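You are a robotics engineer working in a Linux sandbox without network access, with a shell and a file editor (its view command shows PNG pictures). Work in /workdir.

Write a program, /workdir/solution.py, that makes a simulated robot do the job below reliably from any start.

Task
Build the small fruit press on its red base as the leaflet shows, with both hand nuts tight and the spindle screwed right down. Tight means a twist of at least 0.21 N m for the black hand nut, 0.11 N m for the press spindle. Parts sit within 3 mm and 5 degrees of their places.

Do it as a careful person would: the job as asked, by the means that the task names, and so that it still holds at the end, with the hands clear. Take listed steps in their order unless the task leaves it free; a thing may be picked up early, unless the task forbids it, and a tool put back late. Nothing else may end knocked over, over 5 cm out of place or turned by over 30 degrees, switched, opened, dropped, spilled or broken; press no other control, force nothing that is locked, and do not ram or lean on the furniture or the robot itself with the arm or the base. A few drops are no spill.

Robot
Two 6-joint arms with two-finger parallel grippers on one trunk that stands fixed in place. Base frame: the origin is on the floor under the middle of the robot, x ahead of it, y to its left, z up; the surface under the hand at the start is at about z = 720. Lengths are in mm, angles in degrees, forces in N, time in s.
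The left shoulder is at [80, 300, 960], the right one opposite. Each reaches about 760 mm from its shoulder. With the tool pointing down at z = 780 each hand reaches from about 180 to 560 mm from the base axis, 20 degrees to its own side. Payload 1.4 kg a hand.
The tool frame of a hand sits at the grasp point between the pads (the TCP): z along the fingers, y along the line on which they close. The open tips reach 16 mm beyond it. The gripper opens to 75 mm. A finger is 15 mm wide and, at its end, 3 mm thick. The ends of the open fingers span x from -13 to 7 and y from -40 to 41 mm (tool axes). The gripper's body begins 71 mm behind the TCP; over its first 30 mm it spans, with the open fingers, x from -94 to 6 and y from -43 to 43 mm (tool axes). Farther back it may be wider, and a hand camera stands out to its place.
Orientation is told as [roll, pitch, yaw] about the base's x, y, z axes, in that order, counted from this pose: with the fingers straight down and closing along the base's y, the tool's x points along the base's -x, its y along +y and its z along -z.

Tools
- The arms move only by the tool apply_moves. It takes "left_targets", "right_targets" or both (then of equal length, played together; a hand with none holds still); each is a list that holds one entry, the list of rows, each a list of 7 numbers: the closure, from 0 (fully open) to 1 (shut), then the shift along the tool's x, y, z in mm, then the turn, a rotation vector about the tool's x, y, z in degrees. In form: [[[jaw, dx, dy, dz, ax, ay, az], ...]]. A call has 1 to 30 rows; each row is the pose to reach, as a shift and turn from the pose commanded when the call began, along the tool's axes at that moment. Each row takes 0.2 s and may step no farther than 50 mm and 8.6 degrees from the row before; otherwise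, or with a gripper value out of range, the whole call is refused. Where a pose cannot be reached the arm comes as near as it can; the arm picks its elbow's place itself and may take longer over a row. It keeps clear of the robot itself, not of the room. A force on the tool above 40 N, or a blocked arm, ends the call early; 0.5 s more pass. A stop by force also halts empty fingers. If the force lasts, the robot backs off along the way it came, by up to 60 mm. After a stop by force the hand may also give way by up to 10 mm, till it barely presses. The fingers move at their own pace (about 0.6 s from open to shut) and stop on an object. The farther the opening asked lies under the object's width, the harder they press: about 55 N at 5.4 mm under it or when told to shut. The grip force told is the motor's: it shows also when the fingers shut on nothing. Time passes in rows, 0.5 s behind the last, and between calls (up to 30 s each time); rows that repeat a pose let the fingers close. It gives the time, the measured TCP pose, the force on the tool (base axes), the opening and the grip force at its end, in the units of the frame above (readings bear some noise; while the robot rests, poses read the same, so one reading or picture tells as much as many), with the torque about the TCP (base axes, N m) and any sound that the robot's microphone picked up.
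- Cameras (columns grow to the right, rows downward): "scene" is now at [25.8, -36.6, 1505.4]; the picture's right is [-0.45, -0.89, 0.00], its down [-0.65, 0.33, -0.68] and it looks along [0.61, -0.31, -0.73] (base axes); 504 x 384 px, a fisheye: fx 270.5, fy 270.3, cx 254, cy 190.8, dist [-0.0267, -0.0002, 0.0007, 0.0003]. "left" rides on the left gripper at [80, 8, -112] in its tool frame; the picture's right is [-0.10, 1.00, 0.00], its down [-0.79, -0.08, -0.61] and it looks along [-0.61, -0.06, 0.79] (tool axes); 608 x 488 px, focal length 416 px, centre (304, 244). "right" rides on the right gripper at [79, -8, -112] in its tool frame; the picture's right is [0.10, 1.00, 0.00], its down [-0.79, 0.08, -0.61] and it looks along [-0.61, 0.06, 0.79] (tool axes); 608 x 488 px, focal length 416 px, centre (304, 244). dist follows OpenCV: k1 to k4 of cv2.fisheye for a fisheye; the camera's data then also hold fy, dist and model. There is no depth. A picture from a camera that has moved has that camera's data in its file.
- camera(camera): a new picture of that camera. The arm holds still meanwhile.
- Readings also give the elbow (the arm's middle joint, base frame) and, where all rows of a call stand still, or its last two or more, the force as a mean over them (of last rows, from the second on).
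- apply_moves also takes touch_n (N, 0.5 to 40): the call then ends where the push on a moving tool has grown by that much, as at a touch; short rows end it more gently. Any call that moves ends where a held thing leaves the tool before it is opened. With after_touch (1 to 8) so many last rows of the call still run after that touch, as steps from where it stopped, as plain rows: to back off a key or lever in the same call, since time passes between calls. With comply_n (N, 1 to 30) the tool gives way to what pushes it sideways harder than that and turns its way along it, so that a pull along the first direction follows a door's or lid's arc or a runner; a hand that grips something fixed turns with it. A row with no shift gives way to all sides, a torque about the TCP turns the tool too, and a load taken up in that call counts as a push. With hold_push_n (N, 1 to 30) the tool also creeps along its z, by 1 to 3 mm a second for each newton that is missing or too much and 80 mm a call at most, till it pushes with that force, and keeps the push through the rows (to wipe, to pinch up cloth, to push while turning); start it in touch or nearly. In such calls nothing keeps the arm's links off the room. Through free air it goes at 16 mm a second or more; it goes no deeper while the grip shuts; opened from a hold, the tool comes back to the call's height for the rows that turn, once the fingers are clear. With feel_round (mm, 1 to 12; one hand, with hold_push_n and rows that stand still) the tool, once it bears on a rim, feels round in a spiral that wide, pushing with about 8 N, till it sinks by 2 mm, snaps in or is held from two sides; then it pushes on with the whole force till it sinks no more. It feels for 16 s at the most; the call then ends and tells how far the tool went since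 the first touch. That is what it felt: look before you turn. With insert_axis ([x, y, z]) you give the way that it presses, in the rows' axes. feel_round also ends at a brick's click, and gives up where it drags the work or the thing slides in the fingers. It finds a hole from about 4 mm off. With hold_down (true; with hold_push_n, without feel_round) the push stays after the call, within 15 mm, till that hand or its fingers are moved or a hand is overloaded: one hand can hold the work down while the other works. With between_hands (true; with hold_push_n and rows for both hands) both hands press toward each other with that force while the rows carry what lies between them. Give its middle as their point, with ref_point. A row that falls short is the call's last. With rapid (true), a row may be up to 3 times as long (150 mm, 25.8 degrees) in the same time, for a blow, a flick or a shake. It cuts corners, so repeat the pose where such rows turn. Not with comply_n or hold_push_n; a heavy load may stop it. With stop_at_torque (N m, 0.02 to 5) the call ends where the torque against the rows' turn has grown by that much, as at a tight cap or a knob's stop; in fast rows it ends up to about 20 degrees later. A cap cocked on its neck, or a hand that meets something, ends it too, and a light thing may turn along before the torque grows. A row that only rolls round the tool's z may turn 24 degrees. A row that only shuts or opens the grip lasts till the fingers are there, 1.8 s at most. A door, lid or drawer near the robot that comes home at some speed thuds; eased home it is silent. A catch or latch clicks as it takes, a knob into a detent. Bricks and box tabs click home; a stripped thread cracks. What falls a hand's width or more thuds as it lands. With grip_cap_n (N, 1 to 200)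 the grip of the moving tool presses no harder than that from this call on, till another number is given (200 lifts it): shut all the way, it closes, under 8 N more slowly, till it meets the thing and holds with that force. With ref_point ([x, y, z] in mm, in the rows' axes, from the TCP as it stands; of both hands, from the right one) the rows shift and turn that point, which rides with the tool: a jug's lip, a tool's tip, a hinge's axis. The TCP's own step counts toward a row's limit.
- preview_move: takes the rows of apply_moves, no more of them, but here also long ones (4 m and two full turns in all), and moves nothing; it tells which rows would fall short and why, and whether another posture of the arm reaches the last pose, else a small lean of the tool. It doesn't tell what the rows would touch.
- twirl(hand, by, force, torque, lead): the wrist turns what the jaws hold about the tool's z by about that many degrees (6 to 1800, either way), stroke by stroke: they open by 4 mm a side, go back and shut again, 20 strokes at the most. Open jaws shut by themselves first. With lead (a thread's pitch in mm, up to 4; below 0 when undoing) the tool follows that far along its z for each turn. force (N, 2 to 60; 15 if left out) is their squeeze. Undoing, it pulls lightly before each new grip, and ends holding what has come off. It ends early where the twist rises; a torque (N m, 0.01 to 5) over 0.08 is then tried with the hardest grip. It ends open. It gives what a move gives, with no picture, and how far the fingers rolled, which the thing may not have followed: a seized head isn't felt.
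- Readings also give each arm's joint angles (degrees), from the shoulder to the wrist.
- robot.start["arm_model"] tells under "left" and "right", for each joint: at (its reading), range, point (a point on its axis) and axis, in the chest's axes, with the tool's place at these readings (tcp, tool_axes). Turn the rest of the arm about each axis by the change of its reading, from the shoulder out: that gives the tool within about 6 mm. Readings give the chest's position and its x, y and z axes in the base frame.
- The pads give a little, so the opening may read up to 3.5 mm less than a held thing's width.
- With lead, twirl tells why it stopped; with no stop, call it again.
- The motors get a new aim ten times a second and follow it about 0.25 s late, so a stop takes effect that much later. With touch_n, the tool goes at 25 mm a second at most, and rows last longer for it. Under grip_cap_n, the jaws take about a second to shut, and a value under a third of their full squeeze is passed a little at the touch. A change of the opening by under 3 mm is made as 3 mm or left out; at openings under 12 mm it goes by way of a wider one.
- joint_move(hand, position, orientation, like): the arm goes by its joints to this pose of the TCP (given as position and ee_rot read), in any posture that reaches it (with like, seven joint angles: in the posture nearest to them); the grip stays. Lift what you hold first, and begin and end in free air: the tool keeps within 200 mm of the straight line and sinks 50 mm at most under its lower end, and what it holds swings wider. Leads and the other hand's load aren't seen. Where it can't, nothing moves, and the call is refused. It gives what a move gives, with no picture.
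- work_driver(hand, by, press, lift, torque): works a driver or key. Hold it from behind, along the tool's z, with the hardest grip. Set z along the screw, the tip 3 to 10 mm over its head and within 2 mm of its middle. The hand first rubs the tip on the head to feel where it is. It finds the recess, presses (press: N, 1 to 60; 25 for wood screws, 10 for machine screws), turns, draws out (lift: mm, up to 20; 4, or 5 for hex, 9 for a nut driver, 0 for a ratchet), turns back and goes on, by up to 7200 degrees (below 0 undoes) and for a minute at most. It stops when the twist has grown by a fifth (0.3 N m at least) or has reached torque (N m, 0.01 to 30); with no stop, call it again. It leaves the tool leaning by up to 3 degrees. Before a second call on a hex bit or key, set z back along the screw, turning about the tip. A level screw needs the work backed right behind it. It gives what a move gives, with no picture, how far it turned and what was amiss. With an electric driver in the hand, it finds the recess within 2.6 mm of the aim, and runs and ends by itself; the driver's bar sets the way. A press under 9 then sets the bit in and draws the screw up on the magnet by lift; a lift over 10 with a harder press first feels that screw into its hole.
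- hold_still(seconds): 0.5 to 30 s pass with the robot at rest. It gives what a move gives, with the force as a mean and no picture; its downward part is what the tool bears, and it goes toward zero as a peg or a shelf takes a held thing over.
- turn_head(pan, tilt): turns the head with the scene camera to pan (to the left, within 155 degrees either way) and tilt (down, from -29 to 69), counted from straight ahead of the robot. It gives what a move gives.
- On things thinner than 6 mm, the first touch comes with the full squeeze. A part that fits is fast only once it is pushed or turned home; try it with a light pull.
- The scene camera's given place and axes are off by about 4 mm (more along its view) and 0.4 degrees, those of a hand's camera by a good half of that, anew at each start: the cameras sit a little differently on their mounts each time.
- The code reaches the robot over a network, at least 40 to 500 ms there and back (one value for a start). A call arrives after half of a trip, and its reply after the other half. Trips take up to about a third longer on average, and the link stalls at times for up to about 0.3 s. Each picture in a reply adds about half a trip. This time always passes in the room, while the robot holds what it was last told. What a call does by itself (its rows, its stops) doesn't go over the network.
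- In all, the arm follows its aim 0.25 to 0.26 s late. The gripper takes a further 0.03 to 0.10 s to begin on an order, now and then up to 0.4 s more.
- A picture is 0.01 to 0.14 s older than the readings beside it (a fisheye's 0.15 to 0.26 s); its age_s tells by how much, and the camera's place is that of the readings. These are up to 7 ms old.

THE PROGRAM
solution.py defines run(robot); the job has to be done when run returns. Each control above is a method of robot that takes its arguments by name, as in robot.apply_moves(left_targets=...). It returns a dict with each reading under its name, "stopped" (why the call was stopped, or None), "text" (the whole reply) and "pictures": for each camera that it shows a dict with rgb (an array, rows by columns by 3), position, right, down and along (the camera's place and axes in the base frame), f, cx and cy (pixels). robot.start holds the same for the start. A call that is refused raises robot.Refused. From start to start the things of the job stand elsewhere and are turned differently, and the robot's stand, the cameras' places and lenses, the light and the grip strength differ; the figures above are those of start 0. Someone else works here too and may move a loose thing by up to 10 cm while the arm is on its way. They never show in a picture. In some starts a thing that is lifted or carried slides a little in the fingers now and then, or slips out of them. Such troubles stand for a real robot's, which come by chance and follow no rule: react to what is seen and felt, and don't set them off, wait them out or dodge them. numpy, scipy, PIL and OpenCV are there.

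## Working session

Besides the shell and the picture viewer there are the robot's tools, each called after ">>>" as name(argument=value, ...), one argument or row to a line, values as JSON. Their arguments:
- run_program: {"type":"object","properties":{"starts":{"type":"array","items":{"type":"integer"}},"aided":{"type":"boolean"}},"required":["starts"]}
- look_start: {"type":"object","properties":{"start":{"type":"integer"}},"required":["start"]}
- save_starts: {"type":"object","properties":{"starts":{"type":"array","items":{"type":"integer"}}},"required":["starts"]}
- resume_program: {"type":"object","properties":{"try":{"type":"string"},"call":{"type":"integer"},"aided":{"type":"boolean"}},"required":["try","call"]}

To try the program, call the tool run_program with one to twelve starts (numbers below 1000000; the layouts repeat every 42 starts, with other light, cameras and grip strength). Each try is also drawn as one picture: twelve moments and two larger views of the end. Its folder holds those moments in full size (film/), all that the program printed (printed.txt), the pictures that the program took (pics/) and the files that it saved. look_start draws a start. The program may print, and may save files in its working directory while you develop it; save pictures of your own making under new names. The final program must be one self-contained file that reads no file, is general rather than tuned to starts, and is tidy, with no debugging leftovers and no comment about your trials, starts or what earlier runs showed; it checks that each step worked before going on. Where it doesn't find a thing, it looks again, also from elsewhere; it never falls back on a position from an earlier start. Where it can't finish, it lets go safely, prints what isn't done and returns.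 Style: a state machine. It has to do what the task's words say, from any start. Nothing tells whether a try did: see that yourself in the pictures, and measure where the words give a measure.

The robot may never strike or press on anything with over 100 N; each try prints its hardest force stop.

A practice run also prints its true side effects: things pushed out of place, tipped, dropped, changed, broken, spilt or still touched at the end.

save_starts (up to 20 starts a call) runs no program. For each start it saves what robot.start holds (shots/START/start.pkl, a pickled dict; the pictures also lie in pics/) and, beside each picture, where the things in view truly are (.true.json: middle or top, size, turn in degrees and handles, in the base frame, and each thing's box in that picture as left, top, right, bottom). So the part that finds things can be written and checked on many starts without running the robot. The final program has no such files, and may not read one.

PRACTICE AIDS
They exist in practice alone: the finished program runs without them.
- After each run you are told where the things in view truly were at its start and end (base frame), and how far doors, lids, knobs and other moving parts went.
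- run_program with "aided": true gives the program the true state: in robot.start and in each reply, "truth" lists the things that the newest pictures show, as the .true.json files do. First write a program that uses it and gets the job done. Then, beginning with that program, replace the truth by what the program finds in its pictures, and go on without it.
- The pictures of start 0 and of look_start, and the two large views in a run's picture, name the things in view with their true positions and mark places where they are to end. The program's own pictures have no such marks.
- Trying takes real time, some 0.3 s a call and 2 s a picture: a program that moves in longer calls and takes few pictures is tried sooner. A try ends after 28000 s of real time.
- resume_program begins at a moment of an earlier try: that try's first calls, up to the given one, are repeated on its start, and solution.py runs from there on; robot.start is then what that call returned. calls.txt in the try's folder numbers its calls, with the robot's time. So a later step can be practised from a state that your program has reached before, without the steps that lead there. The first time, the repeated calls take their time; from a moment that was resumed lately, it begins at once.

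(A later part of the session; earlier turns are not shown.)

```bash
cd /workdir; cat src/j_survey.py src/b_shape.py
```

```text
# ---------------------------------------------------------------- finding the parts on the table

BOARD = 6.0
LOOKOUT = np.array([-5500.0, 0, 8300])
WAYS = np.vstack([compass(np.arange(0, 180, 22.5)), unit(compass(np.arange(0, 360, 45.0)) + Z), Z])
SURVEY_SPOTS = {"left": ((-130, 110), (70, 180), (100, 290), (-40, 300), (-160, 270)),
                "right": ((-130, -90), (70, -150), (-80, -310), (90, -310))}
TABLE_AREA = np.array([(-265, -480), (270, 420)])
PRESS_AREA = np.array([(-120, -140), (120, 140)])


def dark(r, g, b):
    return (g < 0.7) | (g < 1.1) & (r < 1.4 * b)


def red(r, g, b):
    return r > 1.6 * g


def yellow(r, g, b):
    return (b < 0.6 * g) & (g > 0.45) & (r < 2 * g)


def wooden(r, g, b):
    return (g > 0.3) & (r < 2.4 * g) & (r > 1.25 * b)


def standing(height, yaw_step):
    return [upright(0, 0, height, yaw) for yaw in range(-90, 90, yaw_step)]


# For each part: its paint, the heights at which it may stand (the likeliest first), and by what step its turn is sought.
APPEARANCE = {"crossbar": (red, [0], 2), "hoop": (dark, [0], 180), "plunger": (wooden, [0], 180),
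              "nut": (dark, [BOARD, 0], 180), "spindle": (dark, [BOARD], 5), "cap": (yellow, [BOARD, 0], 180),
              "stave": (wooden, [0, 26], 10)}
# For each part: the step and the range of its long axis's lean, and how many turns about that axis to try.
TUMBLES = {"crossbar": (5, 55, 90, 6), "hoop": (6, 0, 72, 1), "plunger": (8, 4, 116, 1), "nut": (18, 0, 180, 1),
           "spindle": (14, 14, 154, 9), "cap": (18, 0, 180, 1), "stave": (9, 9, 90, 6)}


def tumbles(name):
    """The frames of a part that lies or leans in any way, with its middle over the origin and its lowest edge at 0."""
    step, lowest, highest, spins = TUMBLES[name]
    shape, frames = KINDS[name].shape, []
    lengthwise = rot(-90 * Y) if name == "crossbar" else np.eye(3)
    for lean in np.arange(lowest, highest + 1, step):
        yaws = np.linspace(0, 360, int(360 * abs(np.sin(np.radians(lean))) / step) + 1, endpoint=False)
        for yaw, spin in itertools.product(yaws, np.arange(spins) * 180 / spins):
            rotation = rot(yaw * Z) @ rot(lean * Y) @ rot(spin * Z) @ lengthwise
            x, y, _ = rotation @ shape.middle
            frames.append(pose((-x, -y, -(shape.points @ rotation[2]).min()), rotation))
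    return frames


def flipped(shape, frame):
    return turned(frame, 180 * frame[:3, 0], carry(frame, shape.middle))


def find_base(view):
    """The base's frame from a view of the head's camera, or None."""
    back = inv(view.told)
    fit = Fit(view, [make_base()], lambda x: [back @ upright(470 + x[0], x[1], TABLE, x[2])], [150, 150, 15])
    fit.search(30, [(x, y, yaw) for x in (-70, 70) for y in (-140, 0, 140) for yaw in range(-15, 16, 5)])
    fit.refine((1.5, 0.8, 0.6))
    LOG('find_base', fit.x, fit.found, fit.share)
    return view.told @ fit.scene(fit.x)[0] if fit.found[0] > 150 and fit.share[0] > 0.5 else None


class Shot:
    """A hand camera's view from a known place; hand is the screen that the gripper makes in it.

    Its maps have half the picture's size. They tell where the gripper leaves it free, how high known things
    stand in it, and, from 0 to 255, how much it shows a paint or an edge that runs in one of the WAYS.
    """

    def __init__(self, view, eye, hand):
        self.view, self.eye, self.hand = view, eye, hand
        self.free = np.float32(self.heights(hand[0], eye @ hand[1]) == 0)
        self.known = np.zeros(self.free.shape, np.float32)
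        self.level = np.median(view.rgb[::2, ::2, 1][self.free > 0])
        self.evidence, rays = {}, self.rays(1)
        for cue in (dark, red, yellow, wooden, *range(len(WAYS))):
            if callable(cue):
                found = np.float32(cue(*np.moveaxis(view.rgb / self.level, 2, 0)))
            else:
                x, y, z = np.float32(WAYS[cue] @ eye[:3, :3])
                run = unit(np.stack([x, y]) - rays * z)
                found = view.edges(run[..., 1:], -run[..., :1])
            found = cv2.GaussianBlur(cv2.dilate(found, np.ones((3, 3))), (0, 0), 0.9)
            self.evidence[cue] = np.uint8(255 * cv2.resize(found, self.free.shape[::-1], interpolation=cv2.INTER_AREA))
        view.maps.clear()

    def rays(self, step):
        """The slopes of the rays through every so many pixels."""
        pixels = np.meshgrid(np.arange(0, self.view.width, step), np.arange(0, self.view.height, step))
        return np.float32((np.stack(pixels, -1) + (step - 1) / 2 - self.view.centre) / self.view.focal)

    def heights(self, shape, frame):
        """A map of how high over the floor the rays meet a shape at this frame; 0 where they don't."""
        rays = self.rays(4)
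        far = carry(self.eye, 900 * np.c_[rays.reshape(-1, 2), np.ones(rays.size // 2)])
        shares = shape.cover(carry(inv(frame), far), (inv(frame) @ self.eye)[:3, 3], 2.5)
        heights = (shares > 0) * (far[:, 2] + shares * (self.eye[2, 3] - far[:, 2]))
        return np.float32(heights).reshape(rays.shape[:2]).repeat(2, 0).repeat(2, 1)

    def screens(self, things):
        return [self.hand] + [(thing.shape, inv(self.eye) @ thing.frame, 1.5) for thing in things]

    def rectify(self, picture, corner, cell, size):
        """A map as it falls on a level grid with its first cell at this corner."""
        (fx, fy), (cx, cy), back = self.view.focal / 2, self.view.centre / 2 - 0.25, inv(self.eye)
        mapping = [[fx, 0, cx], [0, fy, cy], [0, 0, 1]] @ np.c_[cell * back[:3, 1], cell * back[:3, 0], carry(back, corner)]
        return cv2.warpPerspective(picture, mapping, size[::-1], flags=cv2.INTER_LINEAR | cv2.WARP_INVERSE_MAP)


def shoot(arm, spot, yaw, distance=390):
    """Looks at a spot on the table from well above, if it can with the hand turned by about yaw."""
    arm.travel(arm.lookout(spot, yaw, 5, distance))
    view = arm.look()
    arm.sight_base(view)
    SHOT(arm)
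    return Shot(view, arm.eye, arm.screens()[0])


class Lattice:
    """What the shots show at the cells of a box over the table.

    Known things blot out what lies behind them; in a flat box, also what lies before them.
    """

    RIM = 135

    def __init__(self, shots, origin, area, cell, height=0):
        self.shots, self.cell, self.rim = shots, cell, int(self.RIM / cell)
        self.corner = origin + (*area[0], 0)
        self.size = (int(height / cell) + 1, *((area[1] - area[0]) / cell).astype(int).tolist())
        self.volumes = {}

    def layer(self, cue, level):
        """For each cell at this level, how well the shots that see it agree on the cue."""
        corner = self.corner + self.cell * np.array([-self.rim, -self.rim, level])
        grid = corner, self.cell, tuple(count + 2 * self.rim for count in self.size[1:])
        total, weight = 0.0, 0.3
        for shot in self.shots:
            free = shot.free * (shot.known < (corner[2] + 4 if self.size[0] > 1 else TABLE))
            total, weight = total + shot.rectify(free * shot.evidence[cue], *grid), weight + shot.rectify(free, *grid)
        return total / weight

    def support(self, points, cues):
        """For each cell, the mean evidence for the cues at these points about it."""
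        (levels, rows, columns), total = self.size, np.zeros(self.size, np.uint16)
        for (i, j, k), cue in zip((np.round(points / self.cell).astype(int) + (self.rim, self.rim, 0)).tolist(), cues):
            if cue not in self.volumes:
                self.volumes[cue] = np.zeros((levels + 2 * self.rim, rows + 2 * self.rim, columns + 2 * self.rim), np.uint8), set()
            volume, filled = self.volumes[cue]
            for level in set(range(k, k + levels)) - filled:
                volume[level] = self.layer(cue, level)
                filled.add(level)
            total += volume[k:k + levels, i:i + rows, j:j + columns]
        return total * np.float32(1 / 255 / len(points))

    def scores(self, shape, paint, rest):
        eye = carry(inv(rest), LOOKOUT)
        points, sides = shape.seen_from(eye)
        seen = np.flatnonzero(shape.cover(points, eye) == 0)
        seen = seen[np.linspace(0, len(seen) - 1, min(len(seen), 45 if self.size[0] > 1 else 250)).astype(int)]
        ways = np.abs(shape.tangents[seen] @ rest[:3, :3].T @ WAYS.T).argmax(1).tolist()
        edge, inner = (np.maximum(carry(rest, at[seen]), (-np.inf, -np.inf, 0)) for at in (points, points + 2 * sides))
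        return self.support(edge, ways) * (0.3 + self.support(inner[::3], itertools.repeat(paint)))

    def candidates(self, shape, paint, rests):
        """The shape's frames where it fits better than all round, from the likeliest on."""
        best, choice = np.zeros(self.size, np.float32), np.zeros(self.size, int)
        for index, rest in enumerate(rests):
            scores = self.scores(shape, paint, rest)
            choice[scores > best] = index
            np.maximum(best, scores, out=best)
        peaks = np.argwhere((best > 0) & (best == maximum_filter(best, (3, *[int(22.5 / self.cell)] * 2))))
        for k, i, j in sorted(peaks, key=lambda at: -best[tuple(at)]):
            yield pose(self.corner + self.cell * np.array([i, j, k])) @ rests[choice[k, i, j]]


class JointFit(Fit):
    """Fits the whole pose of one shape to several shots at once."""

    def __init__(self, shots, shape, frame, sigma, things):
        self.shots, self.things = shots, things
        self.place = lambda x: frame @ pose(shape.middle) @ twist(x) @ pose(-shape.middle)
        backs = np.array([inv(shot.eye) for shot in shots])
        super().__init__(None, [shape] * len(shots), lambda x: backs @ self.place(x), sigma)

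    def traces(self):
        return [Trace(shot.view, shape, frame, shot.screens(self.things))
                for shot, shape, frame in zip(self.shots, self.shapes, self.scene(self.x))]


def nudged(frame, x):
    return shifted(turned(frame, x[3] * Z, frame[:3, 3]), x[:3])


def overlap(shape, frame, thing):
    skin, cores = (thing.shape.distance(carry(inv(thing.frame) @ frame, points)) < -2
                   for points in (shape.points[::2], [middle for _, middle, _ in shape.solids]))
    return skin.mean() > 0.08 or cores.mean() > 0.3


class Match:
    """A shape's frame, and how many of its visible samples lay on edges."""

    def __init__(self, frame, found, expected):
        self.frame = frame
        self.merit = found - 1.5 * (expected - found)
        self.share = found / (expected + 12)


class Survey:
    """Seeks the parts in several shots at once. Once the work has begun, they may also have fallen over."""

    def __init__(self, room, shots, begun):
        self.room, self.shots, self.begun, self.origin = room, shots, begun, room.base.frame[:3, 3]

    def mask(self, thing):
        for shot in self.shots:
            shot.known = np.maximum(shot.known, shot.heights(thing.shape, thing.frame))

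    def add(self, thing):
        self.room.add(thing)
        self.mask(thing)

    def vacant(self, shape, frame):
        return not any(overlap(shape, frame, thing) for thing in self.room.things)

    def borne(self, shape, frame):
        """Tells if a shape at this frame has something to rest on."""
        points = carry(frame, shape.points)
        gaps = [thing.shape.distance(carry(inv(thing.frame), points - 4 * Z)).min() for thing in self.room.things]
        return points[:, 2].min() < TABLE + BOARD + 6 or min(gaps) < 5

    def candidates(self, shape, paint, rests, count, area=TABLE_AREA, cell=2.5, height=0):
        """The likeliest frames of the shape, leaving out the places of the things that are known."""
        frames = Lattice(self.shots, self.origin, area, cell, height).candidates(shape, paint, rests)
        return list(itertools.islice((f for f in frames if self.vacant(shape, f) and self.borne(shape, f)), count))

    def examine(self, shape, paint, frame, others=()):
        """Fits the shape in each shot, near this frame."""
        found, expected, painted, moves = 0, 0, 0, np.zeros(4)
        for shot in self.shots:
            back, screens = inv(shot.eye), shot.screens([*self.room.things, *others])
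            fit = Fit(shot.view, [shape], lambda x: [back @ nudged(frame, x)], [2.5, 2.5, 1.5, 1.5], screens)
            trace = fit.traces()[0]
            if len(trace.points) >= 10:
                fit.refine((2.5, 1.2, 0.7))
                found, expected, moves = found + fit.found[0], expected + fit.expected[0], moves + fit.found[0] * fit.x
                inner = trace.pixels + (2.5 + trace.offsets(fit.scene(fit.x)[0]))[:, None] * trace.normals
                painted += fit.expected[0] * paint(*(shot.view.colours(inner) / shot.level).T).mean()
        LOG('   exam', frame[:3, 3], yaw_of(frame), found, expected, found / (expected + 12), painted / max(expected, 1))
        return Match(nudged(frame, moves / max(found, 1)), found * min(painted / max(0.8 * expected, 1), 1), expected)

    def find_racks(self, former):
        """Finds the two racks, and the staves that stand in them."""
        full, rack, stave = make_full_rack(), make_rack(), KINDS["stave"].shape
        rated = []
        for frame in former + self.candidates(full, wooden, standing(0, 3), 7):
            frame = self.examine(full, wooden, frame).frame
            frame[2, 3] = TABLE
            parts = [Thing("rack", rack, frame)] + [Thing("stave", stave, frame @ slot) for slot in SLOTS]
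            matches = [self.examine(part.shape, wooden, part.frame, set(parts) - {part}) for part in parts]
            present = [0] + [index for index in range(1, 6) if matches[index].share > 0.64]
            rated.append((sum(matches[index].merit for index in present), [parts[index] for index in present]))
            LOG('  rack', frame[:3, 3], rated[-1][0], present)
        for merit, parts in sorted(rated, key=lambda pair: -pair[0]):
            if len(self.room.named("rack")) < 2 and merit > 0 and self.vacant(full, parts[0].frame):
                for part in parts:
                    self.add(part)

    def fallen_matches(self, name, paint):
        """Seeks a part that lies or leans anyhow, on the table or on the press."""
        kind, rests, matches = KINDS[name], tumbles(name), []
        shape, sigma = kind.shape, [4, 4, 4, 6, 6, 0.01 if kind.turns == ROUND else 10]
        for area, height in ((TABLE_AREA, 28), (PRESS_AREA, 200)):
            for frame in self.candidates(shape, paint, rests, 8, area, 4, height):
                centre = carry(frame, shape.middle)
                shots = [shot for shot in self.shots if shot.view.within(shot.view.project(carry(inv(shot.eye), centre)), -30)]
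                for start in (frame, flipped(shape, frame)):
                    fit = JointFit(shots, shape, start, sigma, self.room.things).refine((5, 3, 2, 1.2))
                    matches.append(self.examine(shape, paint, fit.place(fit.x)))
        return [match for match in matches if match.share > 0.72 and match.merit > 110]

    def find(self, name, count, lost):
        """Seeks so many parts standing; also fallen, if one was lost or they don't all stand."""
        shape, (paint, heights, step), enough = KINDS[name].shape, APPEARANCE[name], 0.76 if name == "stave" else 0.64
        LOG('  find', name)
        matches = [self.examine(shape, paint, frame) for height in heights
                   for frame in self.candidates(shape, paint, standing(height, step), count + 3)]
        if lost == name or self.begun and sum(match.share > enough for match in matches) < count:
            matches += self.fallen_matches(name, paint)
        for match in sorted(matches, key=lambda match: 12 * (abs(match.frame[2, 3] - TABLE - heights[0]) > 3) - match.merit):
            if count and match.share > enough and self.vacant(shape, match.frame):
                self.add(Thing(name, shape, match.frame))
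                count -= 1

    def take_stock(self, wanted, lost):
        """Replaces the room's loose things by those that the shots show. Tells which wanted parts are missing."""
        room = self.room
        racks, holders = room.named("rack"), room.named("holder")
        room.things[:] = [thing for thing in room.things if thing.built]
        for shot in self.shots:
            shot.known[:] = 0
        for thing in room.things:
            self.mask(thing)
        if "stave" in wanted:
            self.find_racks([rack.frame for rack in racks])
        else:
            for rack in racks:
                self.add(rack)
        missing = []
        for name in APPEARANCE:
            if wanted.count(name) > len(room.loose(name)):
                self.find(name, wanted.count(name) - len(room.loose(name)), lost)
            missing += [name] * (wanted.count(name) - len(room.loose(name)))
        room.things += [Thing("holder", make_holder(), spindle.frame) for spindle in room.loose("spindle")
                        if not spindle.fallen] or holders
        return missing


# ---------------------------------------------------------------- shapes

ANY = np.zeros(3)
LIGHTER = unit(np.ones(3))
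DARKER = -LIGHTER


class Shape:
    """Edge samples to be found in pictures, and convex solids that hide things and may be hit.

    Each sample has a tangent, a direction towards its own face, and the tint by which that face
    differs from what lies across the edge. A sample with a radius lies on a rod's outline.
    """

    def __init__(self):
        self.points, self.tangents, self.sides, self.tints = (np.zeros((0, 3)) for _ in range(4))
        self.radii = np.zeros(0)
        self.solids = []

    def add(self, points, tangents, sides, tint, radius=0.0):
        for name, value in zip(("points", "tangents", "sides", "tints"), (points, tangents, sides, tint)):
            setattr(self, name, np.vstack([getattr(self, name), np.broadcast_to(value, points.shape)]))
        self.radii = np.r_[self.radii, np.full(len(points), radius)]

    def line(self, a, b, side, tint, count, radius=0.0):
        a, b = np.asarray(a, float), np.asarray(b, float)
        share = (np.arange(count)[:, None] + 0.75) / (count + 0.5)
        self.add(a + share * (b - a), unit(b - a), side, tint, radius)

    def rectangle(self, frame, half_x, half_y, tint, counts, inside=True):
        """The four edges of a rectangle; counts are the samples along x and along y."""
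        for sign in (1, -1):
            way = -sign if inside else sign
            ends = carry(frame, [(-half_x, sign * half_y, 0), (half_x, sign * half_y, 0)])
            self.line(*ends, way * frame[:3, 1], tint, counts[0])
            ends = carry(frame, [(sign * half_x, -half_y, 0), (sign * half_x, half_y, 0)])
            self.line(*ends, way * frame[:3, 0], tint, counts[1])

    def circle(self, centre, radius, tint, count, inside=True, axes=np.eye(3)):
        out = compass((np.arange(count) + 0.5) * 360 / count) @ axes.T
        self.add(np.asarray(centre, float) + radius * out, np.cross(axes[:, 2], out), -out if inside else out, tint)

    def outline(self, a, b, radius, tint, count):
        for sign in (1, -1):
            self.line(a, b, ANY, tint, count, sign * radius)

    def hull(self, corners):
        corners = np.asarray(corners, float)
        planes = np.unique(np.round(ConvexHull(corners).equations, 4), axis=0)
        middle = corners.mean(0)
        self.solids.append((planes, middle, np.linalg.norm(corners - middle, axis=1).max()))

    def box(self, frame, half_x, half_y, low, high):
        self.hull(carry(frame, list(itertools.product((-half_x, half_x), (-half_y, half_y), (low, high)))))

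    def drum(self, x, y, radius, low, high):
        ring = radius * compass(np.arange(0, 360, 22.5)) + (x, y, 0)
        self.hull(np.vstack([ring + low * Z, ring + high * Z]))

    def tube(self, inner, outer, low, high):
        for angle in range(0, 360, 15):
            ends = compass(np.array([angle, angle + 15.0]))
            self.hull([r * e + z * Z for r in (inner * 1.009, outer) for e in ends for z in (low, high)])

    def capsule(self, a, b, radius):
        ball = radius * unit(np.array([way for way in itertools.product((-1.0, 0, 1), repeat=3) if any(way)]))
        self.hull(np.vstack([a + ball, b + ball]))

    def cover(self, points, eye, margin=-0.25):
        """How far along the way from each point to the eye this shape's surface lies; 0 if the way is free."""
        shares = np.zeros(len(points))
        rays = eye - points
        ways = unit(rays)
        for planes, middle, radius in self.solids:
            near = np.flatnonzero(np.linalg.norm(np.cross(ways, middle - eye), axis=1) < radius + max(margin, 0))
            if len(near):
                height = points[near] @ planes[:, :3].T + planes[:, 3] - margin
                rate = rays[near] @ planes[:, :3].T
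                cut = -height / np.where(np.abs(rate) < 1e-9, 1e-9, rate)
                enter = np.where(rate <= -1e-9, cut, 0).max(1)
                leave = np.minimum(np.where(rate > -1e-9, cut, 1).min(1), 1)
                shares[near] = np.maximum(shares[near], leave * (np.maximum(enter, 0) < leave))
        return shares

    def distance(self, points, beyond=40.0):
        """A lower bound of each point's distance from the shape, negative inside it."""
        least = np.full(len(points), beyond)
        for planes, middle, radius in self.solids:
            near = np.flatnonzero(((points - middle) ** 2).sum(1) < (radius + beyond) ** 2)
            if len(near):
                least[near] = np.minimum(least[near], (points[near] @ planes[:, :3].T + planes[:, 3]).max(1))
        return least

    @property
    def middle(self):
        return (self.points.min(0) + self.points.max(0)) / 2

    def seen_from(self, eye):
        """The samples and their sides, with the rods' outlines as they lie for this eye."""
        points, sides = self.points.copy(), self.sides.copy()
        rods = self.radii != 0
        axis, radius = self.tangents[rods], self.radii[rods, None]
        toward = eye - points[rods]
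        toward -= axis * (toward * axis).sum(1, keepdims=True)
        share = np.minimum(np.abs(radius) / np.linalg.norm(toward, axis=1, keepdims=True), 0.99)
        out = np.sign(radius) * np.cross(axis, unit(toward)) * np.sqrt(1 - share ** 2) + unit(toward) * share
        points[rods] += np.abs(radius) * out
        sides[rods] = -out
        return points, sides
```

```bash
cd /workdir/dev; cat q10.py q11.py ck.py; cat devlog.py j1.py; diff <(sed -n '/def make_spindle/,/return shape/p' src_037/c_parts.py) <(sed -n '/def make_spindle/,/return shape/p' ../src/c_parts.py)
```

```text
from q3 import *
ims=[]; seen={}
for L in looks(sys.argv[1]):
    if L['load']!='spindle': continue
    key=(L['dir'],L['side'],round(L['opening']/10))
    if key not in seen: seen[key]=L['as_taken']
    L['as_taken']=seen[key]
    v=viewof(L); h,lg=est(L,v); m=Mock(L)
    fit=Fit(v,[SH['spindle']],lambda x:[inv(L['mount'])@h],[1],m.screens(0))
    print(L['dir'][-11:],L['f'],'tilt %.0f'%lean_of(inv(L['as_taken'])@pose((0,0,0),DOWNWARD)),lg[2],lg[3],lg[4])
    im=crop(v,fit.traces(),2,220,0.55); ims.append(im[:,110:330].copy()); cv2.putText(ims[-1],L['st']+' %d'%L['f'],(2,14),0,0.5,(0,255,255))
sheet(ims[-16:],8)
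from q3 import *
D=dict(top_z=71.6,cham_z=70.1,top_r=12.4,hub_r=14,low=54.2,hz=HANDLE,end_x=36.,end_r=5.1,rod=5.6,tip_z=0.3,tip_r=5.3,shank=5.9)
def make(top_r,top_z,cham_z,hub_r,low,hz,end_x,end_r,rod,tip_z,tip_r,shank):
    shape=Shape()
    shape.circle((0,0,low),hub_r,ANY,24); shape.circle((0,0,cham_z),hub_r,ANY,16); shape.circle((0,0,top_z),top_r,ANY,16)
    shape.outline((0,0,low),(0,0,cham_z),hub_r,DARKER,6); shape.outline((0,0,3),(0,0,low),shank,ANY,12)
    shape.circle((0,0,tip_z),tip_r,ANY,12)
    for sign in (1,-1):
        shape.outline((sign*14,0,hz),(sign*34.5,0,hz),rod,DARKER,8); shape.circle((sign*end_x,0,hz),end_r,DARKER,14,axes=rot(90*Y))
    ring=compass(np.arange(0,360,22.5))
    shape.hull(np.vstack([ring*r+z*Z for r,z in((hub_r,low),(hub_r,cham_z),(top_r,top_z))]))
    shape.hull(np.vstack([ring*r+z*Z for r,z in((tip_r,tip_z),(shank,3),(shank,low))]))
    shape.hull([(x*s,r*y,hz+r*z) for y,z,_ in compass(np.arange(0,360,30)) for x,r in((end_x-0.8,rod),(end_x,end_r)) for s in(1,-1)])
    return shape
V=[]; seen={}; prev=None
for L in looks('03[1247]*'):
    if L['load']=='spindle':
        key=(L['dir'],L['side'],round(L['opening']/10))
        if key in seen or L['st']=='35': continue
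        seen[key]=1; V.append((viewof(L),inv(L['mount'])@L['as_taken'],Mock(L).screens(0),L))
    else:
        sp=[t for t in L['things'] if t[0]=='spindle' and t[3]]
        if sp: pass
import sys
def poses(shape,X0=None):
    F=[]
    for k,(v,f,sc,L) in enumerate(V):
        g=inv(L['mount'])
        starts=[X0[k]] if X0 else [(a,0,b,0,t,0) for t in(-1.5,0,1.5) for a in(-1,0,1) for b in(-1,1)]
        F.append(max((Fit(v,[shape],lambda x,f=f,g=g:[g@twist(x)@inv(g)@f],[1.5,.6,1.5,.5,.7,1.],sc,s).refine((2,1,.6) if X0 else (3,1.5,.8,.6)) for s in starts),key=lambda f:f.found[0]-.5*f.expected[0]))
    return F
if __name__=='__main__':
  F=poses(make(**D)); print(len(V))
  for it in range(2):
    for k in D:
        sc={}
        for d in (-1.2,-.6,-.3,0,.3,.6,1.2) if it==0 else (-.4,-.2,0,.2,.4):
            E=dict(D); E[k]+=d*(2 if k in('end_x','tip_z') else 1); G=poses(make(**E),[f.x for f in F]); sc[round(E[k],2)]=sum(f.found[0]-.5*f.expected[0] for f in G)
        D[k]=max(sc,key=sc.get); print(k,{a:int(b) for a,b in sc.items()},flush=True)
    F=poses(make(**D))
  print(D)
  for f in F: print(f.x,f.found,f.share)
  sheet([crop(f.view,f.traces(),2,240,0.55)[:,130:350] for f in F][-16:],8)
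from off import *
import __main__
def load(path):
    G=globals()
    class R: Refused=KeyError
    class U(pickle.Unpickler):
        def persistent_load(s,k): return R() if k=='robot' else G[k[2:]] if k[0]=='c' else KINDS[k[2:]].shape
    with open(path,'rb') as f: pickle.load(f); return U(f).load()
Arm.snags=[]
Chain.straight=13.8
_load=load
def load(path):
    job=_load(path)
    if not hasattr(job.room,'flat_places'): job.room.flat_places=[t.frame for t in job.room.things if t.name in ("hoop","plunger","crossbar","cap","nut") and not t.built]
    return job
import pickle as _pk, time as _tm
np.set_printoptions(precision=2,suppress=True,linewidth=220)
_T0=_tm.time()
def LOG(*a):
    with open('log.txt','a') as f: print('%.0f'%(_tm.time()-_T0),*[round(float(x),2) if isinstance(x,(float,np.floating)) else x for x in a],file=f)
def DUMP(name,o): _pk.dump(o,open(name,'wb'))
_N=[0]
def SHOW(name,view,fit,sc=2):
    im=cv2.resize((255*(view.rgb[...,::-1]/255).clip(0,1)**0.7).astype('u1'),None,fx=sc,fy=sc,interpolation=cv2.INTER_CUBIC); P=[]
    for t in fit.traces():
        t.scan(3); pl,w=t.match(np.zeros(len(t.points)),0.7); P+=list(t.pixels)
        for p,ww in zip(t.pixels,w): cv2.circle(im,tuple(np.round(((p+0.5)*sc-0.5)*8).astype(int)),10,(0,255,0) if ww>0.3 else (255,0,255),-1,cv2.LINE_AA,3)
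    if view.bend is None: im=im[::-1,::-1]
    _N[0]+=1; cv2.imwrite('f%03d_%s.jpg'%(_N[0],name),im,[cv2.IMWRITE_JPEG_QUALITY,85])
    with open('log.txt','a') as f: print('      -> f%03d'%_N[0],file=f)
import io as _io, base64 as _b64
class Counting:
    def __init__(s,r,n=0): s.r=r; s.n=n; s.start=r.start; s.Refused=r.Refused; s.truth=[]; s.t=0
    def __getattr__(s,k):
        v=getattr(s.r,k)
        def f(**kw):
            s.n+=1; out=v(**kw); s.last=out; s.t=out.get('t',s.t)
            if out.get('truth'): s.truth=out['truth']
            for l in out['text'].split('\n'):
                if l.strip() and not l.startswith(('stops so far','left_','right_','chest','head','t:','left joints allow','right joints allow')) and k!='camera' and 'truth' not in l[:8]: LOG('  TEXT',s.n,l[:200])
            return out
        return f
def SAVE(name,robot,state):
    G=globals()
    class P(_pk.Pickler):
        def persistent_id(s,o):
            if o is robot: return 'robot'
            if isinstance(o,type) and G.get(o.__name__) is o and o.__module__==Thing.__module__: return 'c:'+o.__name__
            for k,v in KINDS.items():
                if o is v.shape: return 's:'+k
    with open(name+'.pkl','wb') as f: _pk.dump(robot.n,f); P(f).dump(state)
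    LOG('CHECKPOINT',name,'call',robot.n,'t',robot.t)
def LOAD(path,robot):
    G=globals()
    class U(_pk.Unpickler):
        def persistent_load(s,k): return robot if k=='robot' else G[k[2:]] if k[0]=='c' else KINDS[k[2:]].shape
    with open(path,'rb') as f: robot.n=_pk.load(f); return U(f).load()
def TRUE(robot,word):
    LOG('  TRUTH',[(t['name'][-6:],t['centre'],t['foot_top_z'],t['yaw'],t['tilt']) for t in robot.truth if word in t['name']])
KIND={'oak stave':'stave','iron hoop':'hoop','wooden plunger':'plunger','brass thrust cap':'cap','black hand nut':'nut','red crossbar':'crossbar','press spindle':'spindle'}
MID={'stave':50,'hoop':10,'plunger':69.5,'cap':7,'crossbar':9,'nut':10,'spindle':37}
def brief(T): return [(KIND.get(t['name'],t['name']),*map(int,t['centre']),int(t['yaw']),t['tilt']) for t in T]
_look=Arm.look; SHOTS=[]; LOOKS=[]
def off(room): return np.r_[(475,-58)-room.base.frame[:2,3],0]
def look(self):
    v=_look(self); r=self.robot
    LOOKS.append(dict(n=r.n,side=self.side,tool=self.tool,mount=self.calibration.mount,opening=self.opening,load=self.load and self.load.name,as_taken=self.load and self.as_taken,truth=r.last.get('truth',[]),things=[(t.name,t.frame,t.built,t is self.load) for t in self.room.things],f=_N[0]+1,joints=self.joints))
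    if len(LOOKS)%10==0: DUMP('looks.pkl',LOOKS)
    if self.load:
        c=carry(self.tool@self.in_hand,Z*MID[self.load.name])+off(self.room); T=[t for t in r.last.get('truth',[]) if KIND.get(t['name'])==self.load.name]
        if T: t=min(T,key=lambda t:np.linalg.norm(t['centre']-c)); LOG('  HELD',t['centre']-c,t['tilt'],'est',lean_of(self.tool@self.in_hand),'op',self.opening)
    return v
Arm.look=look
def SHOT(a):
    SHOTS.append(dict(tag=_ST[0],side=a.side,pic=a.robot.last['pictures'][a.side],eye=a.eye,mount=a.calibration.mount,opening=a.opening,truth=a.robot.last.get('truth',[]),things=[(t.name,t.frame,t.built) for t in a.room.things]))
_ST=[0]
def STOCK(job,missing):
    DUMP('shots%d.pkl'%_ST[0],SHOTS); T=[t for s in SHOTS for t in s['truth']]; SHOTS.clear(); _ST[0]+=1; E=[]
    for t in job.room.things:
        if t.name in MID and not t.built:
            D=[q['centre']-carry(t.frame,MID[t.name]*Z)-off(job.room) for q in T if KIND.get(q['name'])==t.name]; E.append((t.name[:3],*map(int,t.frame[:3,3]),int(min(np.linalg.norm(D,axis=1))) if D else -1))
    LOG('STOCK missing',missing,E)
    if missing: LOG('  TRUE',sorted(set(brief([t for t in T if KIND.get(t['name']) in missing]))))
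_recover=Job.recover
def recover(self):
    if _tm.time()-_T0>4000 or len(self.troubles)>7: LOG('CAP'); return self.give_up
    return _recover(self)
Job.recover=recover
def run(robot):
    job=Job(Counting(robot)); job.run(job.find_base); DUMP('looks.pkl',LOOKS); print('left',len(job.steps),'troubles',len(job.troubles)); LOG('END',len(job.steps),job.troubles)
3,6c3,6
<     shape.circle((0, 0, 54), 13.8, ANY, 28)
<     shape.circle((0, 0, 72), 13.8, ANY, 28)
<     shape.outline((0, 0, 54), (0, 0, 72), 13.8, DARKER, 6)
<     shape.outline((0, 0, 2), (0, 0, 54), 5.9, ANY, 14)
---
>     for radius, z, count in ((5.3, 0.3, 12), (14, 53.8, 24), (14, 70.4, 12), (12.4, 71.5, 16)):
>         shape.circle((0, 0, z), radius, ANY, count)
>     shape.outline((0, 0, 53.8), (0, 0, 70.4), 14, DARKER, 6)
>     shape.outline((0, 0, 3), (0, 0, 54), 5.9, ANY, 12)
8,11c8,13
<         shape.outline((sign * 14, 0, HANDLE), (sign * 34.5, 0, HANDLE), 5.9, DARKER, 8)
<     shape.drum(0, 0, 13.8, 54, 72)
<     shape.drum(0, 0, 5.9, 0, 54)
<     shape.hull([(x, 5.9 * y, HANDLE + 5.9 * z) for y, z, _ in compass(np.arange(0, 360, 30)) for x in (-36, 36)])
---
>         shape.outline((sign * 14, 0, HANDLE), (sign * 34.5, 0, HANDLE), 5.6, DARKER, 8)
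>         shape.circle((sign * 36, 0, HANDLE), 5.1, DARKER, 14, axes=rot(90 * Y))
>     shape.drum(0, 0, 14, 53.8, 70.4)
>     shape.drum(0, 0, 12.4, 70.4, 71.5)
>     shape.drum(0, 0, 5.6, 0.3, 53.8)
>     shape.hull([(x, 5.3 * y, HANDLE + 5.3 * z) for y, z, _ in compass(np.arange(0, 360, 30)) for x in (-36, 36)])
```

```bash
cd /workdir; for s in 44 49 46 42; do echo == $s; f=$(ls -d runs/038_start$s)/; ls $f | tr '\n' ' '; done; ls runs | tail -20; cat dev/sum.py
```

```text
== 44
cal.pkl calls.txt crank.pkl f001_stave.jpg f002_stave.jpg f003_load.jpg f004_load.jpg f005_stave.jpg f006_stave.jpg f007_stave.jpg f008_load.jpg f009_load.jpg f010_stave.jpg f011_stave.jpg f012_stave.jpg f013_load.jpg f014_load.jpg f015_stave.jpg f016_stave.jpg f017_stave.jpg f018_load.jpg f019_load.jpg f020_stave.jpg f021_stave.jpg f022_stave.jpg f023_load.jpg f024_stave.jpg f025_stave.jpg f026_stave.jpg f027_load.jpg f028_load.jpg f029_stave.jpg f030_stave.jpg f031_stave.jpg f032_load.jpg f033_load.jpg f034_stave.jpg f035_stave.jpg f036_stave.jpg f037_load.jpg f038_load.jpg f039_stave.jpg f040_stave.jpg f041_stave.jpg f042_load.jpg f043_load.jpg f044_stave.jpg f045_stave.jpg f046_stave.jpg f047_load.jpg f048_load.jpg f049_stave.jpg f050_hoop.jpg f051_hoop.jpg f052_load.jpg f053_load.jpg f054_load.jpg f055_hoop.jpg f056_plunger.jpg f057_plunger.jpg f058_load.jpg f059_load.jpg f060_load.jpg f061_plunger.jpg f062_cap.jpg f063_cap.jpg f064_cap.jpg f065_cap.jpg f066_load.jpg f067_load.jpg f068_cap.jpg f069_cap.jpg f070_load.jpg f071_load.jpg f072_plunger.jpg f073_load.jpg f074_cap.jpg f075_crossbar.jpg f076_crossbar.jpg f077_load.jpg f078_crossbar.jpg f079_crossbar.jpg f080_nut.jpg f081_nut.jpg f082_load.jpg f083_load.jpg f084_nut.jpg f085_nut.jpg f086_nut.jpg f087_nut.jpg f088_nut.jpg f089_nut.jpg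 f090_nut.jpg f091_nut.jpg f092_nut.jpg f093_load.jpg f094_load.jpg f095_nut.jpg f096_nut.jpg f097_load.jpg f098_load.jpg f099_nut.jpg f100_nut.jpg f101_nut.jpg f102_nut.jpg f103_nut.jpg f104_nut.jpg f105_nut.jpg f106_spindle.jpg f107_spindle.jpg f108_load.jpg f109_spindle.jpg f110_load.jpg f111_load.jpg f112_load.jpg f113_load.jpg f114_load.jpg f115_load.jpg f116_load.jpg f117_load.jpg f118_spindle.jpg f119_spindle.jpg film film.png log.txt looks.pkl pics printed.txt s0.pkl s1.pkl s10.pkl s11.pkl s12.pkl s13.pkl s14.pkl s15.pkl s16.pkl s2.pkl s3.pkl s4.pkl s5.pkl s6.pkl s7.pkl s8.pkl s9.pkl shots0.pkl shots1.pkl solution.py == 49
cal.pkl calls.txt crank.pkl f001_stave.jpg f002_stave.jpg f003_load.jpg f004_load.jpg f005_stave.jpg f006_stave.jpg f007_stave.jpg f008_load.jpg f009_load.jpg f010_stave.jpg f011_stave.jpg f012_stave.jpg f013_load.jpg f014_load.jpg f015_stave.jpg f016_stave.jpg f017_stave.jpg f018_load.jpg f019_load.jpg f020_stave.jpg f021_stave.jpg f022_stave.jpg f023_load.jpg f024_load.jpg f025_stave.jpg f026_stave.jpg f027_stave.jpg f028_load.jpg f029_load.jpg f030_stave.jpg f031_stave.jpg f032_stave.jpg f033_load.jpg f034_load.jpg f035_stave.jpg f036_stave.jpg f037_stave.jpg f038_load.jpg f039_load.jpg f040_stave.jpg f041_stave.jpg f042_stave.jpg f043_load.jpg f044_load.jpg f045_stave.jpg f046_stave.jpg f047_stave.jpg f048_load.jpg f049_load.jpg f050_stave.jpg f051_hoop.jpg f052_hoop.jpg f053_load.jpg f054_load.jpg f055_load.jpg f056_load.jpg f057_hoop.jpg f058_plunger.jpg f059_plunger.jpg f060_load.jpg f061_load.jpg f062_load.jpg f063_load.jpg f064_plunger.jpg f065_cap.jpg f066_cap.jpg f067_load.jpg f068_load.jpg f069_plunger.jpg f070_load.jpg f071_cap.jpg f072_crossbar.jpg f073_crossbar.jpg f074_load.jpg f075_crossbar.jpg f076_crossbar.jpg f077_nut.jpg f078_nut.jpg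 f079_load.jpg f080_load.jpg f081_nut.jpg f082_load.jpg f083_load.jpg f084_nut.jpg f085_nut.jpg f086_nut.jpg f087_nut.jpg f088_nut.jpg f089_nut.jpg f090_nut.jpg f091_nut.jpg f092_load.jpg f093_nut.jpg f094_load.jpg f095_load.jpg f096_load.jpg f097_nut.jpg f098_nut.jpg f099_nut.jpg f100_nut.jpg f101_nut.jpg f102_nut.jpg f103_spindle.jpg f104_spindle.jpg f105_load.jpg f106_spindle.jpg f107_load.jpg f108_load.jpg f109_load.jpg f110_load.jpg f111_load.jpg f112_load.jpg f113_load.jpg f114_load.jpg f115_spindle.jpg f116_spindle.jpg film film.png log.txt looks.pkl pics printed.txt s0.pkl s1.pkl s10.pkl s11.pkl s12.pkl s13.pkl s14.pkl s15.pkl s16.pkl s2.pkl s3.pkl s4.pkl s5.pkl s6.pkl s7.pkl s8.pkl s9.pkl shots0.pkl solution.py == 46
cal.pkl calls.txt crank.pkl f001_stave.jpg f002_stave.jpg f003_load.jpg f004_load.jpg f005_stave.jpg f006_stave.jpg f007_stave.jpg f008_load.jpg f009_load.jpg f010_stave.jpg f011_stave.jpg f012_stave.jpg f013_load.jpg f014_load.jpg f015_stave.jpg f016_stave.jpg f017_stave.jpg f018_load.jpg f019_load.jpg f020_stave.jpg f021_stave.jpg f022_stave.jpg f023_load.jpg f024_load.jpg f025_stave.jpg f026_stave.jpg f027_stave.jpg f028_load.jpg f029_load.jpg f030_stave.jpg f031_stave.jpg f032_stave.jpg f033_load.jpg f034_load.jpg f035_stave.jpg f036_stave.jpg f037_stave.jpg f038_load.jpg f039_load.jpg f040_stave.jpg f041_stave.jpg f042_stave.jpg f043_load.jpg f044_load.jpg f045_load.jpg f046_load.jpg f047_load.jpg f048_load.jpg f049_load.jpg f050_load.jpg f051_load.jpg f052_stave.jpg f053_stave.jpg f054_stave.jpg f055_load.jpg f056_load.jpg f057_stave.jpg f058_hoop.jpg f059_hoop.jpg f060_load.jpg f061_load.jpg f062_load.jpg f063_hoop.jpg f064_hoop.jpg f065_hoop.jpg f066_hoop.jpg f067_load.jpg f068_load.jpg f069_load.jpg f070_load.jpg f071_hoop.jpg f072_hoop.jpg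 f073_load.jpg f074_load.jpg f075_load.jpg f076_load.jpg f077_load.jpg f078_hoop.jpg f079_hoop.jpg f080_hoop.jpg f081_hoop.jpg f082_load.jpg f083_load.jpg f084_load.jpg f085_load.jpg f086_load.jpg f087_hoop.jpg f088_plunger.jpg f089_plunger.jpg f090_load.jpg f091_load.jpg f092_load.jpg f093_plunger.jpg f094_cap.jpg f095_cap.jpg f096_load.jpg f097_load.jpg f098_plunger.jpg f099_load.jpg f100_cap.jpg f101_crossbar.jpg f102_crossbar.jpg f103_load.jpg f104_crossbar.jpg f105_crossbar.jpg f106_nut.jpg f107_nut.jpg f108_load.jpg f109_nut.jpg f110_load.jpg f111_load.jpg f112_nut.jpg f113_nut.jpg f114_nut.jpg f115_nut.jpg f116_nut.jpg f117_nut.jpg f118_nut.jpg f119_nut.jpg f120_load.jpg f121_nut.jpg f122_nut.jpg f123_load.jpg f124_load.jpg f125_nut.jpg f126_nut.jpg f127_nut.jpg f128_nut.jpg f129_nut.jpg f130_nut.jpg f131_nut.jpg f132_spindle.jpg f133_spindle.jpg f134_load.jpg f135_spindle.jpg f136_load.jpg f137_load.jpg f138_spindle.jpg f139_spindle.jpg film film.png log.txt looks.pkl pics printed.txt s0.pkl s1.pkl s10.pkl s11.pkl s12.pkl s13.pkl s14.pkl s15.pkl s16.pkl s2.pkl s3.pkl s4.pkl s5.pkl s6.pkl s7.pkl s8.pkl s9.pkl shots0.pkl solution.py == 42
cal.pkl calls.txt crank.pkl f001_stave.jpg f002_stave.jpg f003_load.jpg f004_load.jpg f005_stave.jpg f006_stave.jpg f007_stave.jpg f008_load.jpg f009_load.jpg f010_stave.jpg f011_stave.jpg f012_stave.jpg f013_load.jpg f014_load.jpg f015_stave.jpg f016_stave.jpg f017_stave.jpg f018_load.jpg f019_load.jpg f020_stave.jpg f021_stave.jpg f022_stave.jpg f023_load.jpg f024_load.jpg f025_load.jpg f026_stave.jpg f027_stave.jpg f028_stave.jpg f029_load.jpg f030_load.jpg f031_stave.jpg f032_stave.jpg f033_stave.jpg f034_load.jpg f035_load.jpg f036_stave.jpg f037_stave.jpg f038_stave.jpg f039_load.jpg f040_load.jpg f041_stave.jpg f042_stave.jpg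 f043_stave.jpg f044_load.jpg f045_load.jpg f046_stave.jpg f047_stave.jpg f048_stave.jpg f049_load.jpg f050_load.jpg f051_stave.jpg f052_hoop.jpg f053_hoop.jpg f054_load.jpg f055_load.jpg f056_load.jpg f057_hoop.jpg f058_plunger.jpg f059_plunger.jpg f060_load.jpg f061_load.jpg f062_load.jpg f063_load.jpg f064_plunger.jpg f065_plunger.jpg f066_cap.jpg f067_cap.jpg f068_load.jpg f069_load.jpg f070_plunger.jpg f071_load.jpg f072_cap.jpg f073_crossbar.jpg f074_crossbar.jpg f075_load.jpg f076_crossbar.jpg f077_load.jpg f078_crossbar.jpg f079_nut.jpg f080_nut.jpg f081_load.jpg f082_load.jpg f083_nut.jpg f084_nut.jpg f085_nut.jpg f086_nut.jpg f087_nut.jpg f088_nut.jpg f089_nut.jpg f090_nut.jpg f091_nut.jpg f092_load.jpg f093_load.jpg f094_nut.jpg f095_nut.jpg f096_nut.jpg f097_nut.jpg f098_nut.jpg f099_nut.jpg f100_nut.jpg f101_spindle.jpg f102_spindle.jpg f103_load.jpg f104_load.jpg f105_spindle.jpg f106_spindle.jpg f107_spindle.jpg film film.png log.txt looks.pkl pics printed.txt s0.pkl s1.pkl s10.pkl s11.pkl s12.pkl s13.pkl s14.pkl s15.pkl s16.pkl s2.pkl s3.pkl s4.pkl s5.pkl s6.pkl s7.pkl s8.pkl s9.pkl shots0.pkl solution.py 035_start37
035_start38
035_start39
036_start0
037_start62
037_start64
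037_start66
037_start69
037_start70
037_start73
037_start79
037_start80
038_start42
038_start43
038_start44
038_start45
038_start46
038_start47
038_start48
038_start49
import sys,re,glob
for run in sys.argv[1:]:
  for f in sorted(glob.glob(f'/workdir/runs/{run}*/log.txt'),key=lambda s:(len(s),s)):
    out=[];cur=None
    for l in open(f):
        w=l.split()
        if len(w)<2: continue
        if w[1]=='MOVE':
            cur=dict(n=w[2][:3] if w[2]!='stave' else ('W' if '31' in w[5] else 'T'),a=w[3][0],t=w[6].strip(')')+'R'*('False' in l),k=0,x='');out.append(cur)
        elif cur is None: continue
        elif w[1] in('rock','peck','landed'): cur['k']+=1
        elif w[1]=='SLID': cur['x']+='s'
        elif w[1]=='TROUBLE': cur['x']+='D' if ('left the tool' in l or 'has lost' in l) else '!'
        elif w[1]=='REGRIP': cur['x']+='r'
    print(f.split('/')[-2],' '.join(f"{c['n']}{c['a']}{c['t']}:{c['k']}{c['x'][:6]}" for c in out[:26]))
```

```bash
cd /workdir; for s in 44 49; do echo == $s; awk '/MOVE spindle/{p=1} p' runs/038_start$s/log.txt | grep -v -E 'creep|route|TEXT|crank|STATE|-> f' | cut -c1-150 | head -48; done
```

```text
== 44
1945 MOVE spindle left 4.86 (28, 45) [657.79 243.41 726.02] 0.0 [482.42 -56.28 890.3 ] final
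1953   fit spindle [ 5.41 -1.55 -3.4   0.03 -0.64  0.85] [66] [0.67]
1955   fit spindle [-0.99  0.91  0.85 -0.06 -0.1  -0.29] [67] [0.73]
1957   grasp err [ 1.45 -0.16  0.01 -0.23  0.    0.15]
1957   opening 26.9
1968   load spindle [ 0.68 -0.31  1.85 -0.18  0.56  0.03] [50] [0.58] op 26.9
1968   base left [ 0.01  0.03  0.04  0.01 -0.04  0.07] [ 0 18] [0. 1.]
1968   hover [-0.51 -1.27 51.68  0.5   0.96 -0.11]
1976   base right [-0.93  0.3  -0.29  0.02 -0.09 -0.03] [  6 103] [0.55 0.96]
1976   fit spindle [ 1.27  0.92  2.45 -0.03  0.29 -0.09] [34] [0.49]
1987   landed [0. 0.] [-1.56  0.88 18.35  0.01 -0.07  0.03] [ 1.2 -2.1  2.9]
1994   load spindle [-1.67 -0.19 -0.02 -0.   -0.69 -0.01] [48] [0.59] op 26.9
2003   landed [0. 0.] [-0.63  0.76 21.01 -0.2  -0.12  0.14] [-1.   0.7  0. ]
2013   load spindle [-1.44 -0.22 -0.08 -0.03 -0.89 -0.05] [53] [0.65] op 26.9
2021   landed [-0.2 -0.4] [-2.37  1.88 21.11 -0.07 -0.12  0.04] [-0.6  0.1 -0.4]
2029   load spindle [-2.36 -0.4  -0.01 -0.07  0.44  0.04] [52] [0.64] op 26.9
2038   landed [0.4 0.6] [ 0.81  1.57 21.19 -0.13 -0.49 -0.02] [-4.4  4.4 -2.9]
2045   load spindle [ 1.26 -0.52  0.54 -0.23  0.42  0.07] [55] [0.63] op 26.9
2054   landed [-0.8  0.4] [-1.67 -0.99 19.   -0.27 -0.42 -0.32] [ 1.8 -1.4  3. ]
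2063   load spindle [ 1.09 -0.47  0.32 -0.18  0.83  0.06] [61] [0.7] op 26.9
2072   landed [ 0.8 -0.4] [ 0.26  1.13 18.66 -0.15 -0.51  0.17] [-2.4  2.5  0. ]
2079   load spindle [ 1.06 -0.47 -0.15 -0.24  0.9   0.02] [60] [0.69] op 26.9
2089   landed [-0.6 -0.8] [-1.36  0.87 19.22 -0.21 -0.35 -0.09] [-0.3 -1.9  1.4]
2097   load spindle [ 1.33 -0.26  1.09 -0.16  3.02  0.02] [58] [0.67] op 26.9
2097 SLID
2107   landed [-0.2  1. ] [-3.57  1.58 17.91  0.22 -0.29  0.18] [ 0.2 -1.3  1.8]
2115   load spindle [ 0.61 -0.17 -0.76 -0.3   0.63  0.02] [62] [0.7] op 26.9
2126   landed [ 0.4 -1. ] [ 3.25 -1.3   6.65  0.05 -1.07  0.36] [ 2.5 -3.   3.1]
2135   turned 5.14 pulled [ 3.89 -1.16  7.81  0.11 -0.13 -0.13] [ 1.1 -1.9 -4.5]
2146   base right [-0.4   1.07  0.81 -0.13 -0.    0.07] [19 79] [0.86 0.9 ]
2148   gauge spindle [ 0.65  0.65  4.03 99.23] [75] [0.77] h 10.73
2194   push 4 1.83 [-20.4  -13.56   5.09] [ 2.6 -4.1 -0.4] 0.11
2196   push 7 9.0 [-21.71 -10.8    5.19] [ 4.5 -4.8  2.1] 0.14
2198   push 10 16.8 [-22.62  -7.64   5.47] [ 5.3 -9.   0.4] 0.23
2204   base right [-0.    1.37  0.82 -0.19 -0.02  0.07] [19 88] [0.86 0.98]
2206   gauge spindle [ 0.74  0.91  0.58 -0.08] [78] [0.82] h 0.81
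2206 CHECKPOINT s0 call 1010 t 1978.7
2209 END 0 ['the left arm was stopped: stopped in row 6 (left hand): the held thing left the tool; the commanded pose is now the measured one']
== 49
1824 MOVE spindle left 4.44 (28, 45) [516.62 214.83 726.01] 0.0 [469.88 -59.03 890.3 ] final
1832   fit spindle [ 8.78 -0.88 -4.81 -0.01 -0.68 -0.26] [71] [0.72]
1834   fit spindle [-0.9   0.64  1.47  0.02  0.18  0.25] [60] [0.67]
1837   grasp err [ 0.38 -0.31  0.3  -0.01  0.05  0.  ]
1838   opening 27.0
1849   load spindle [ 0.46 -0.58 -0.45  0.24  1.55 -0.16] [49] [0.63] op 27.0
1849   base left [ 0.06  0.39  0.29 -0.07 -0.    0.02] [ 0 19] [0. 1.]
1849   hover [-2.56 -3.24 53.11 -0.14  1.79  0.11]
1856   base right [-1.21 -0.4  -0.28  0.04 -0.18 -0.03] [ 5 99] [0.62 0.95]
1856   fit spindle [-1.52  1.2   2.35 -0.14 -0.46  0.05] [37] [0.52]
1865   landed [0. 0.] [-1.16  1.87 19.61 -0.42 -0.14 -0.23] [ 0.  -1.2  1.8]
1875   load spindle [ 0.45 -0.44 -0.65  0.27  1.93 -0.2 ] [53] [0.72] op 27.0
1883   landed [0. 0.] [ 0.53  1.39 19.67 -0.12 -0.14 -0.02] [ 0.8 -1.9  2.7]
1891   load spindle [ 0.91 -0.53 -0.24  0.18  3.11 -0.12] [44] [0.61] op 27.0
1891 SLID
1901   landed [-0.2 -0.4] [ 1.26 -1.62  8.12 -0.38 -0.75 -0.  ] [ 2.5 -1.1  2.3]
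1907   turned 6.32 pulled [ 5.74 -1.76 15.97  0.78 -1.42 -0.14] [-0.7 -0.5 -3.7]
1918   load spindle [ 0.17  0.25 -0.04 -0.1  -0.51  0.07] [41] [0.57] op 27.0
1926   landed [0.4 0.6] [-3.16  4.95 19.28  0.18 -0.37  0.13] [ 0.9 -0.4  1.8]
1935   load spindle [ 0.26  0.25 -0.55 -0.08 -0.65  0.07] [42] [0.59] op 27.0
1943   landed [-0.8  0.4] [-2.6   1.66 19.01 -0.03 -0.4   0.05] [-4.7  5.3 -2.1]
1951   load spindle [-0.5   0.37 -2.36 -0.12 -0.18  0.05] [37] [0.53] op 26.6
1960   landed [ 0.8 -0.4] [ 0.56 -0.48 12.91 -0.41 -0.33  0.25] [ 0.  -0.6  1.3]
1965   turned 11.59 pulled [ 2.04 -1.78 21.06  0.32 -0.84  0.28] [ 6.  -4.  -0.3]
1976   load spindle [ 0.02 -0.05 -0.79 -0.09 -1.12  0.01] [43] [0.58] op 26.6
1984   landed [-0.6 -0.8] [ 1.16 -1.19 12.25 -0.41 -0.68  0.28] [ 0.1 -2.1  3.5]
1990   turned 11.07 pulled [ 5.25  1.42 26.66  0.93 -1.45  0.21] [-1.8  1.5 -3.3]
2000   load spindle [-0.14 -0.11 -1.26  0.17 -0.23 -0.09] [44] [0.61] op 26.6
2007   landed [-0.2  1. ] [-2.16  2.64 23.73 -0.24 -0.29 -0.06] [ 0.4 -1.4  2. ]
2015   load spindle [-0.24 -0.17 -1.52  0.03 -0.1  -0.07] [42] [0.58] op 26.6
2024   landed [ 0.4 -1. ] [ 0.21 -1.7  12.67 -0.45 -0.45 -0.08] [ 1.8 -2.6  1.9]
2033   turned 10.36 pulled [ 3.71 -2.21 13.14 -0.06 -0.16  0.32] [-0.4 -0.6 -6.9]
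2044   base right [-0.52  0.49  0.52 -0.08 -0.07  0.11] [18 70] [1.   0.88]
2046   gauge spindle [ 0.98  0.74 -1.13 99.16] [83] [0.75] h 10.77
2092   push 4 0.8 [-24.86   3.56   4.28] [-0.1 -4.7  0.8] 0.11
2094   push 7 6.6 [-24.19   6.01   4.58] [-1.9 -7.5 -0.3] 0.18
2096   push 10 12.01 [-23.42   8.22   4.92] [ -3.5 -10.5  -1.4] 0.26
2103   base right [-0.    0.82  0.89 -0.14 -0.01  0.04] [18 76] [1.  0.9]
2105   gauge spindle [  1.15   0.85   0.58 130.56] [76] [0.8] h 0.59
2105 CHECKPOINT s0 call 968 t 1842.9
2109 END 0 []
```

```bash
cd /workdir; cat dev/fs.py; python3 dev/fs.py 4 0.36 038_44:106,107,108,109 038_49:103,104,105,106
```

```text
import sys,cv2,glob,numpy as np
# fs.py cols scale run_start:n,n,n ...   (n = fNNN overlay; pN = pics/N)
cols,sc=int(sys.argv[1]),float(sys.argv[2]); ims=[]
for a in sys.argv[3:]:
    r,ns=a.split(':'); run,st=r.split('_'); d=f'/workdir/runs/{run}_start{st}'
    for n in ns.split(','):
        f=glob.glob(f'{d}/pics/{int(n[1:]):03d}_*.png' if n[0]=='p' else f'{d}/f{int(n):03d}_*')[0]; im=cv2.imread(f)
        if n[0]=='p' and 'scene' not in f: im=im[::-1,::-1]
        im=cv2.resize(im,(int(1216*sc),int(976*sc)),interpolation=cv2.INTER_AREA); cv2.putText(im,st+' '+f.split('/')[-1],(4,14),0,0.5,(0,255,255),1); ims.append(im)
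while len(ims)%cols: ims.append(ims[0]*0)
cv2.imwrite('/workdir/dev/m.png',np.vstack([np.hstack(ims[i:i+cols]) for i in range(0,len(ims),cols)]))
```

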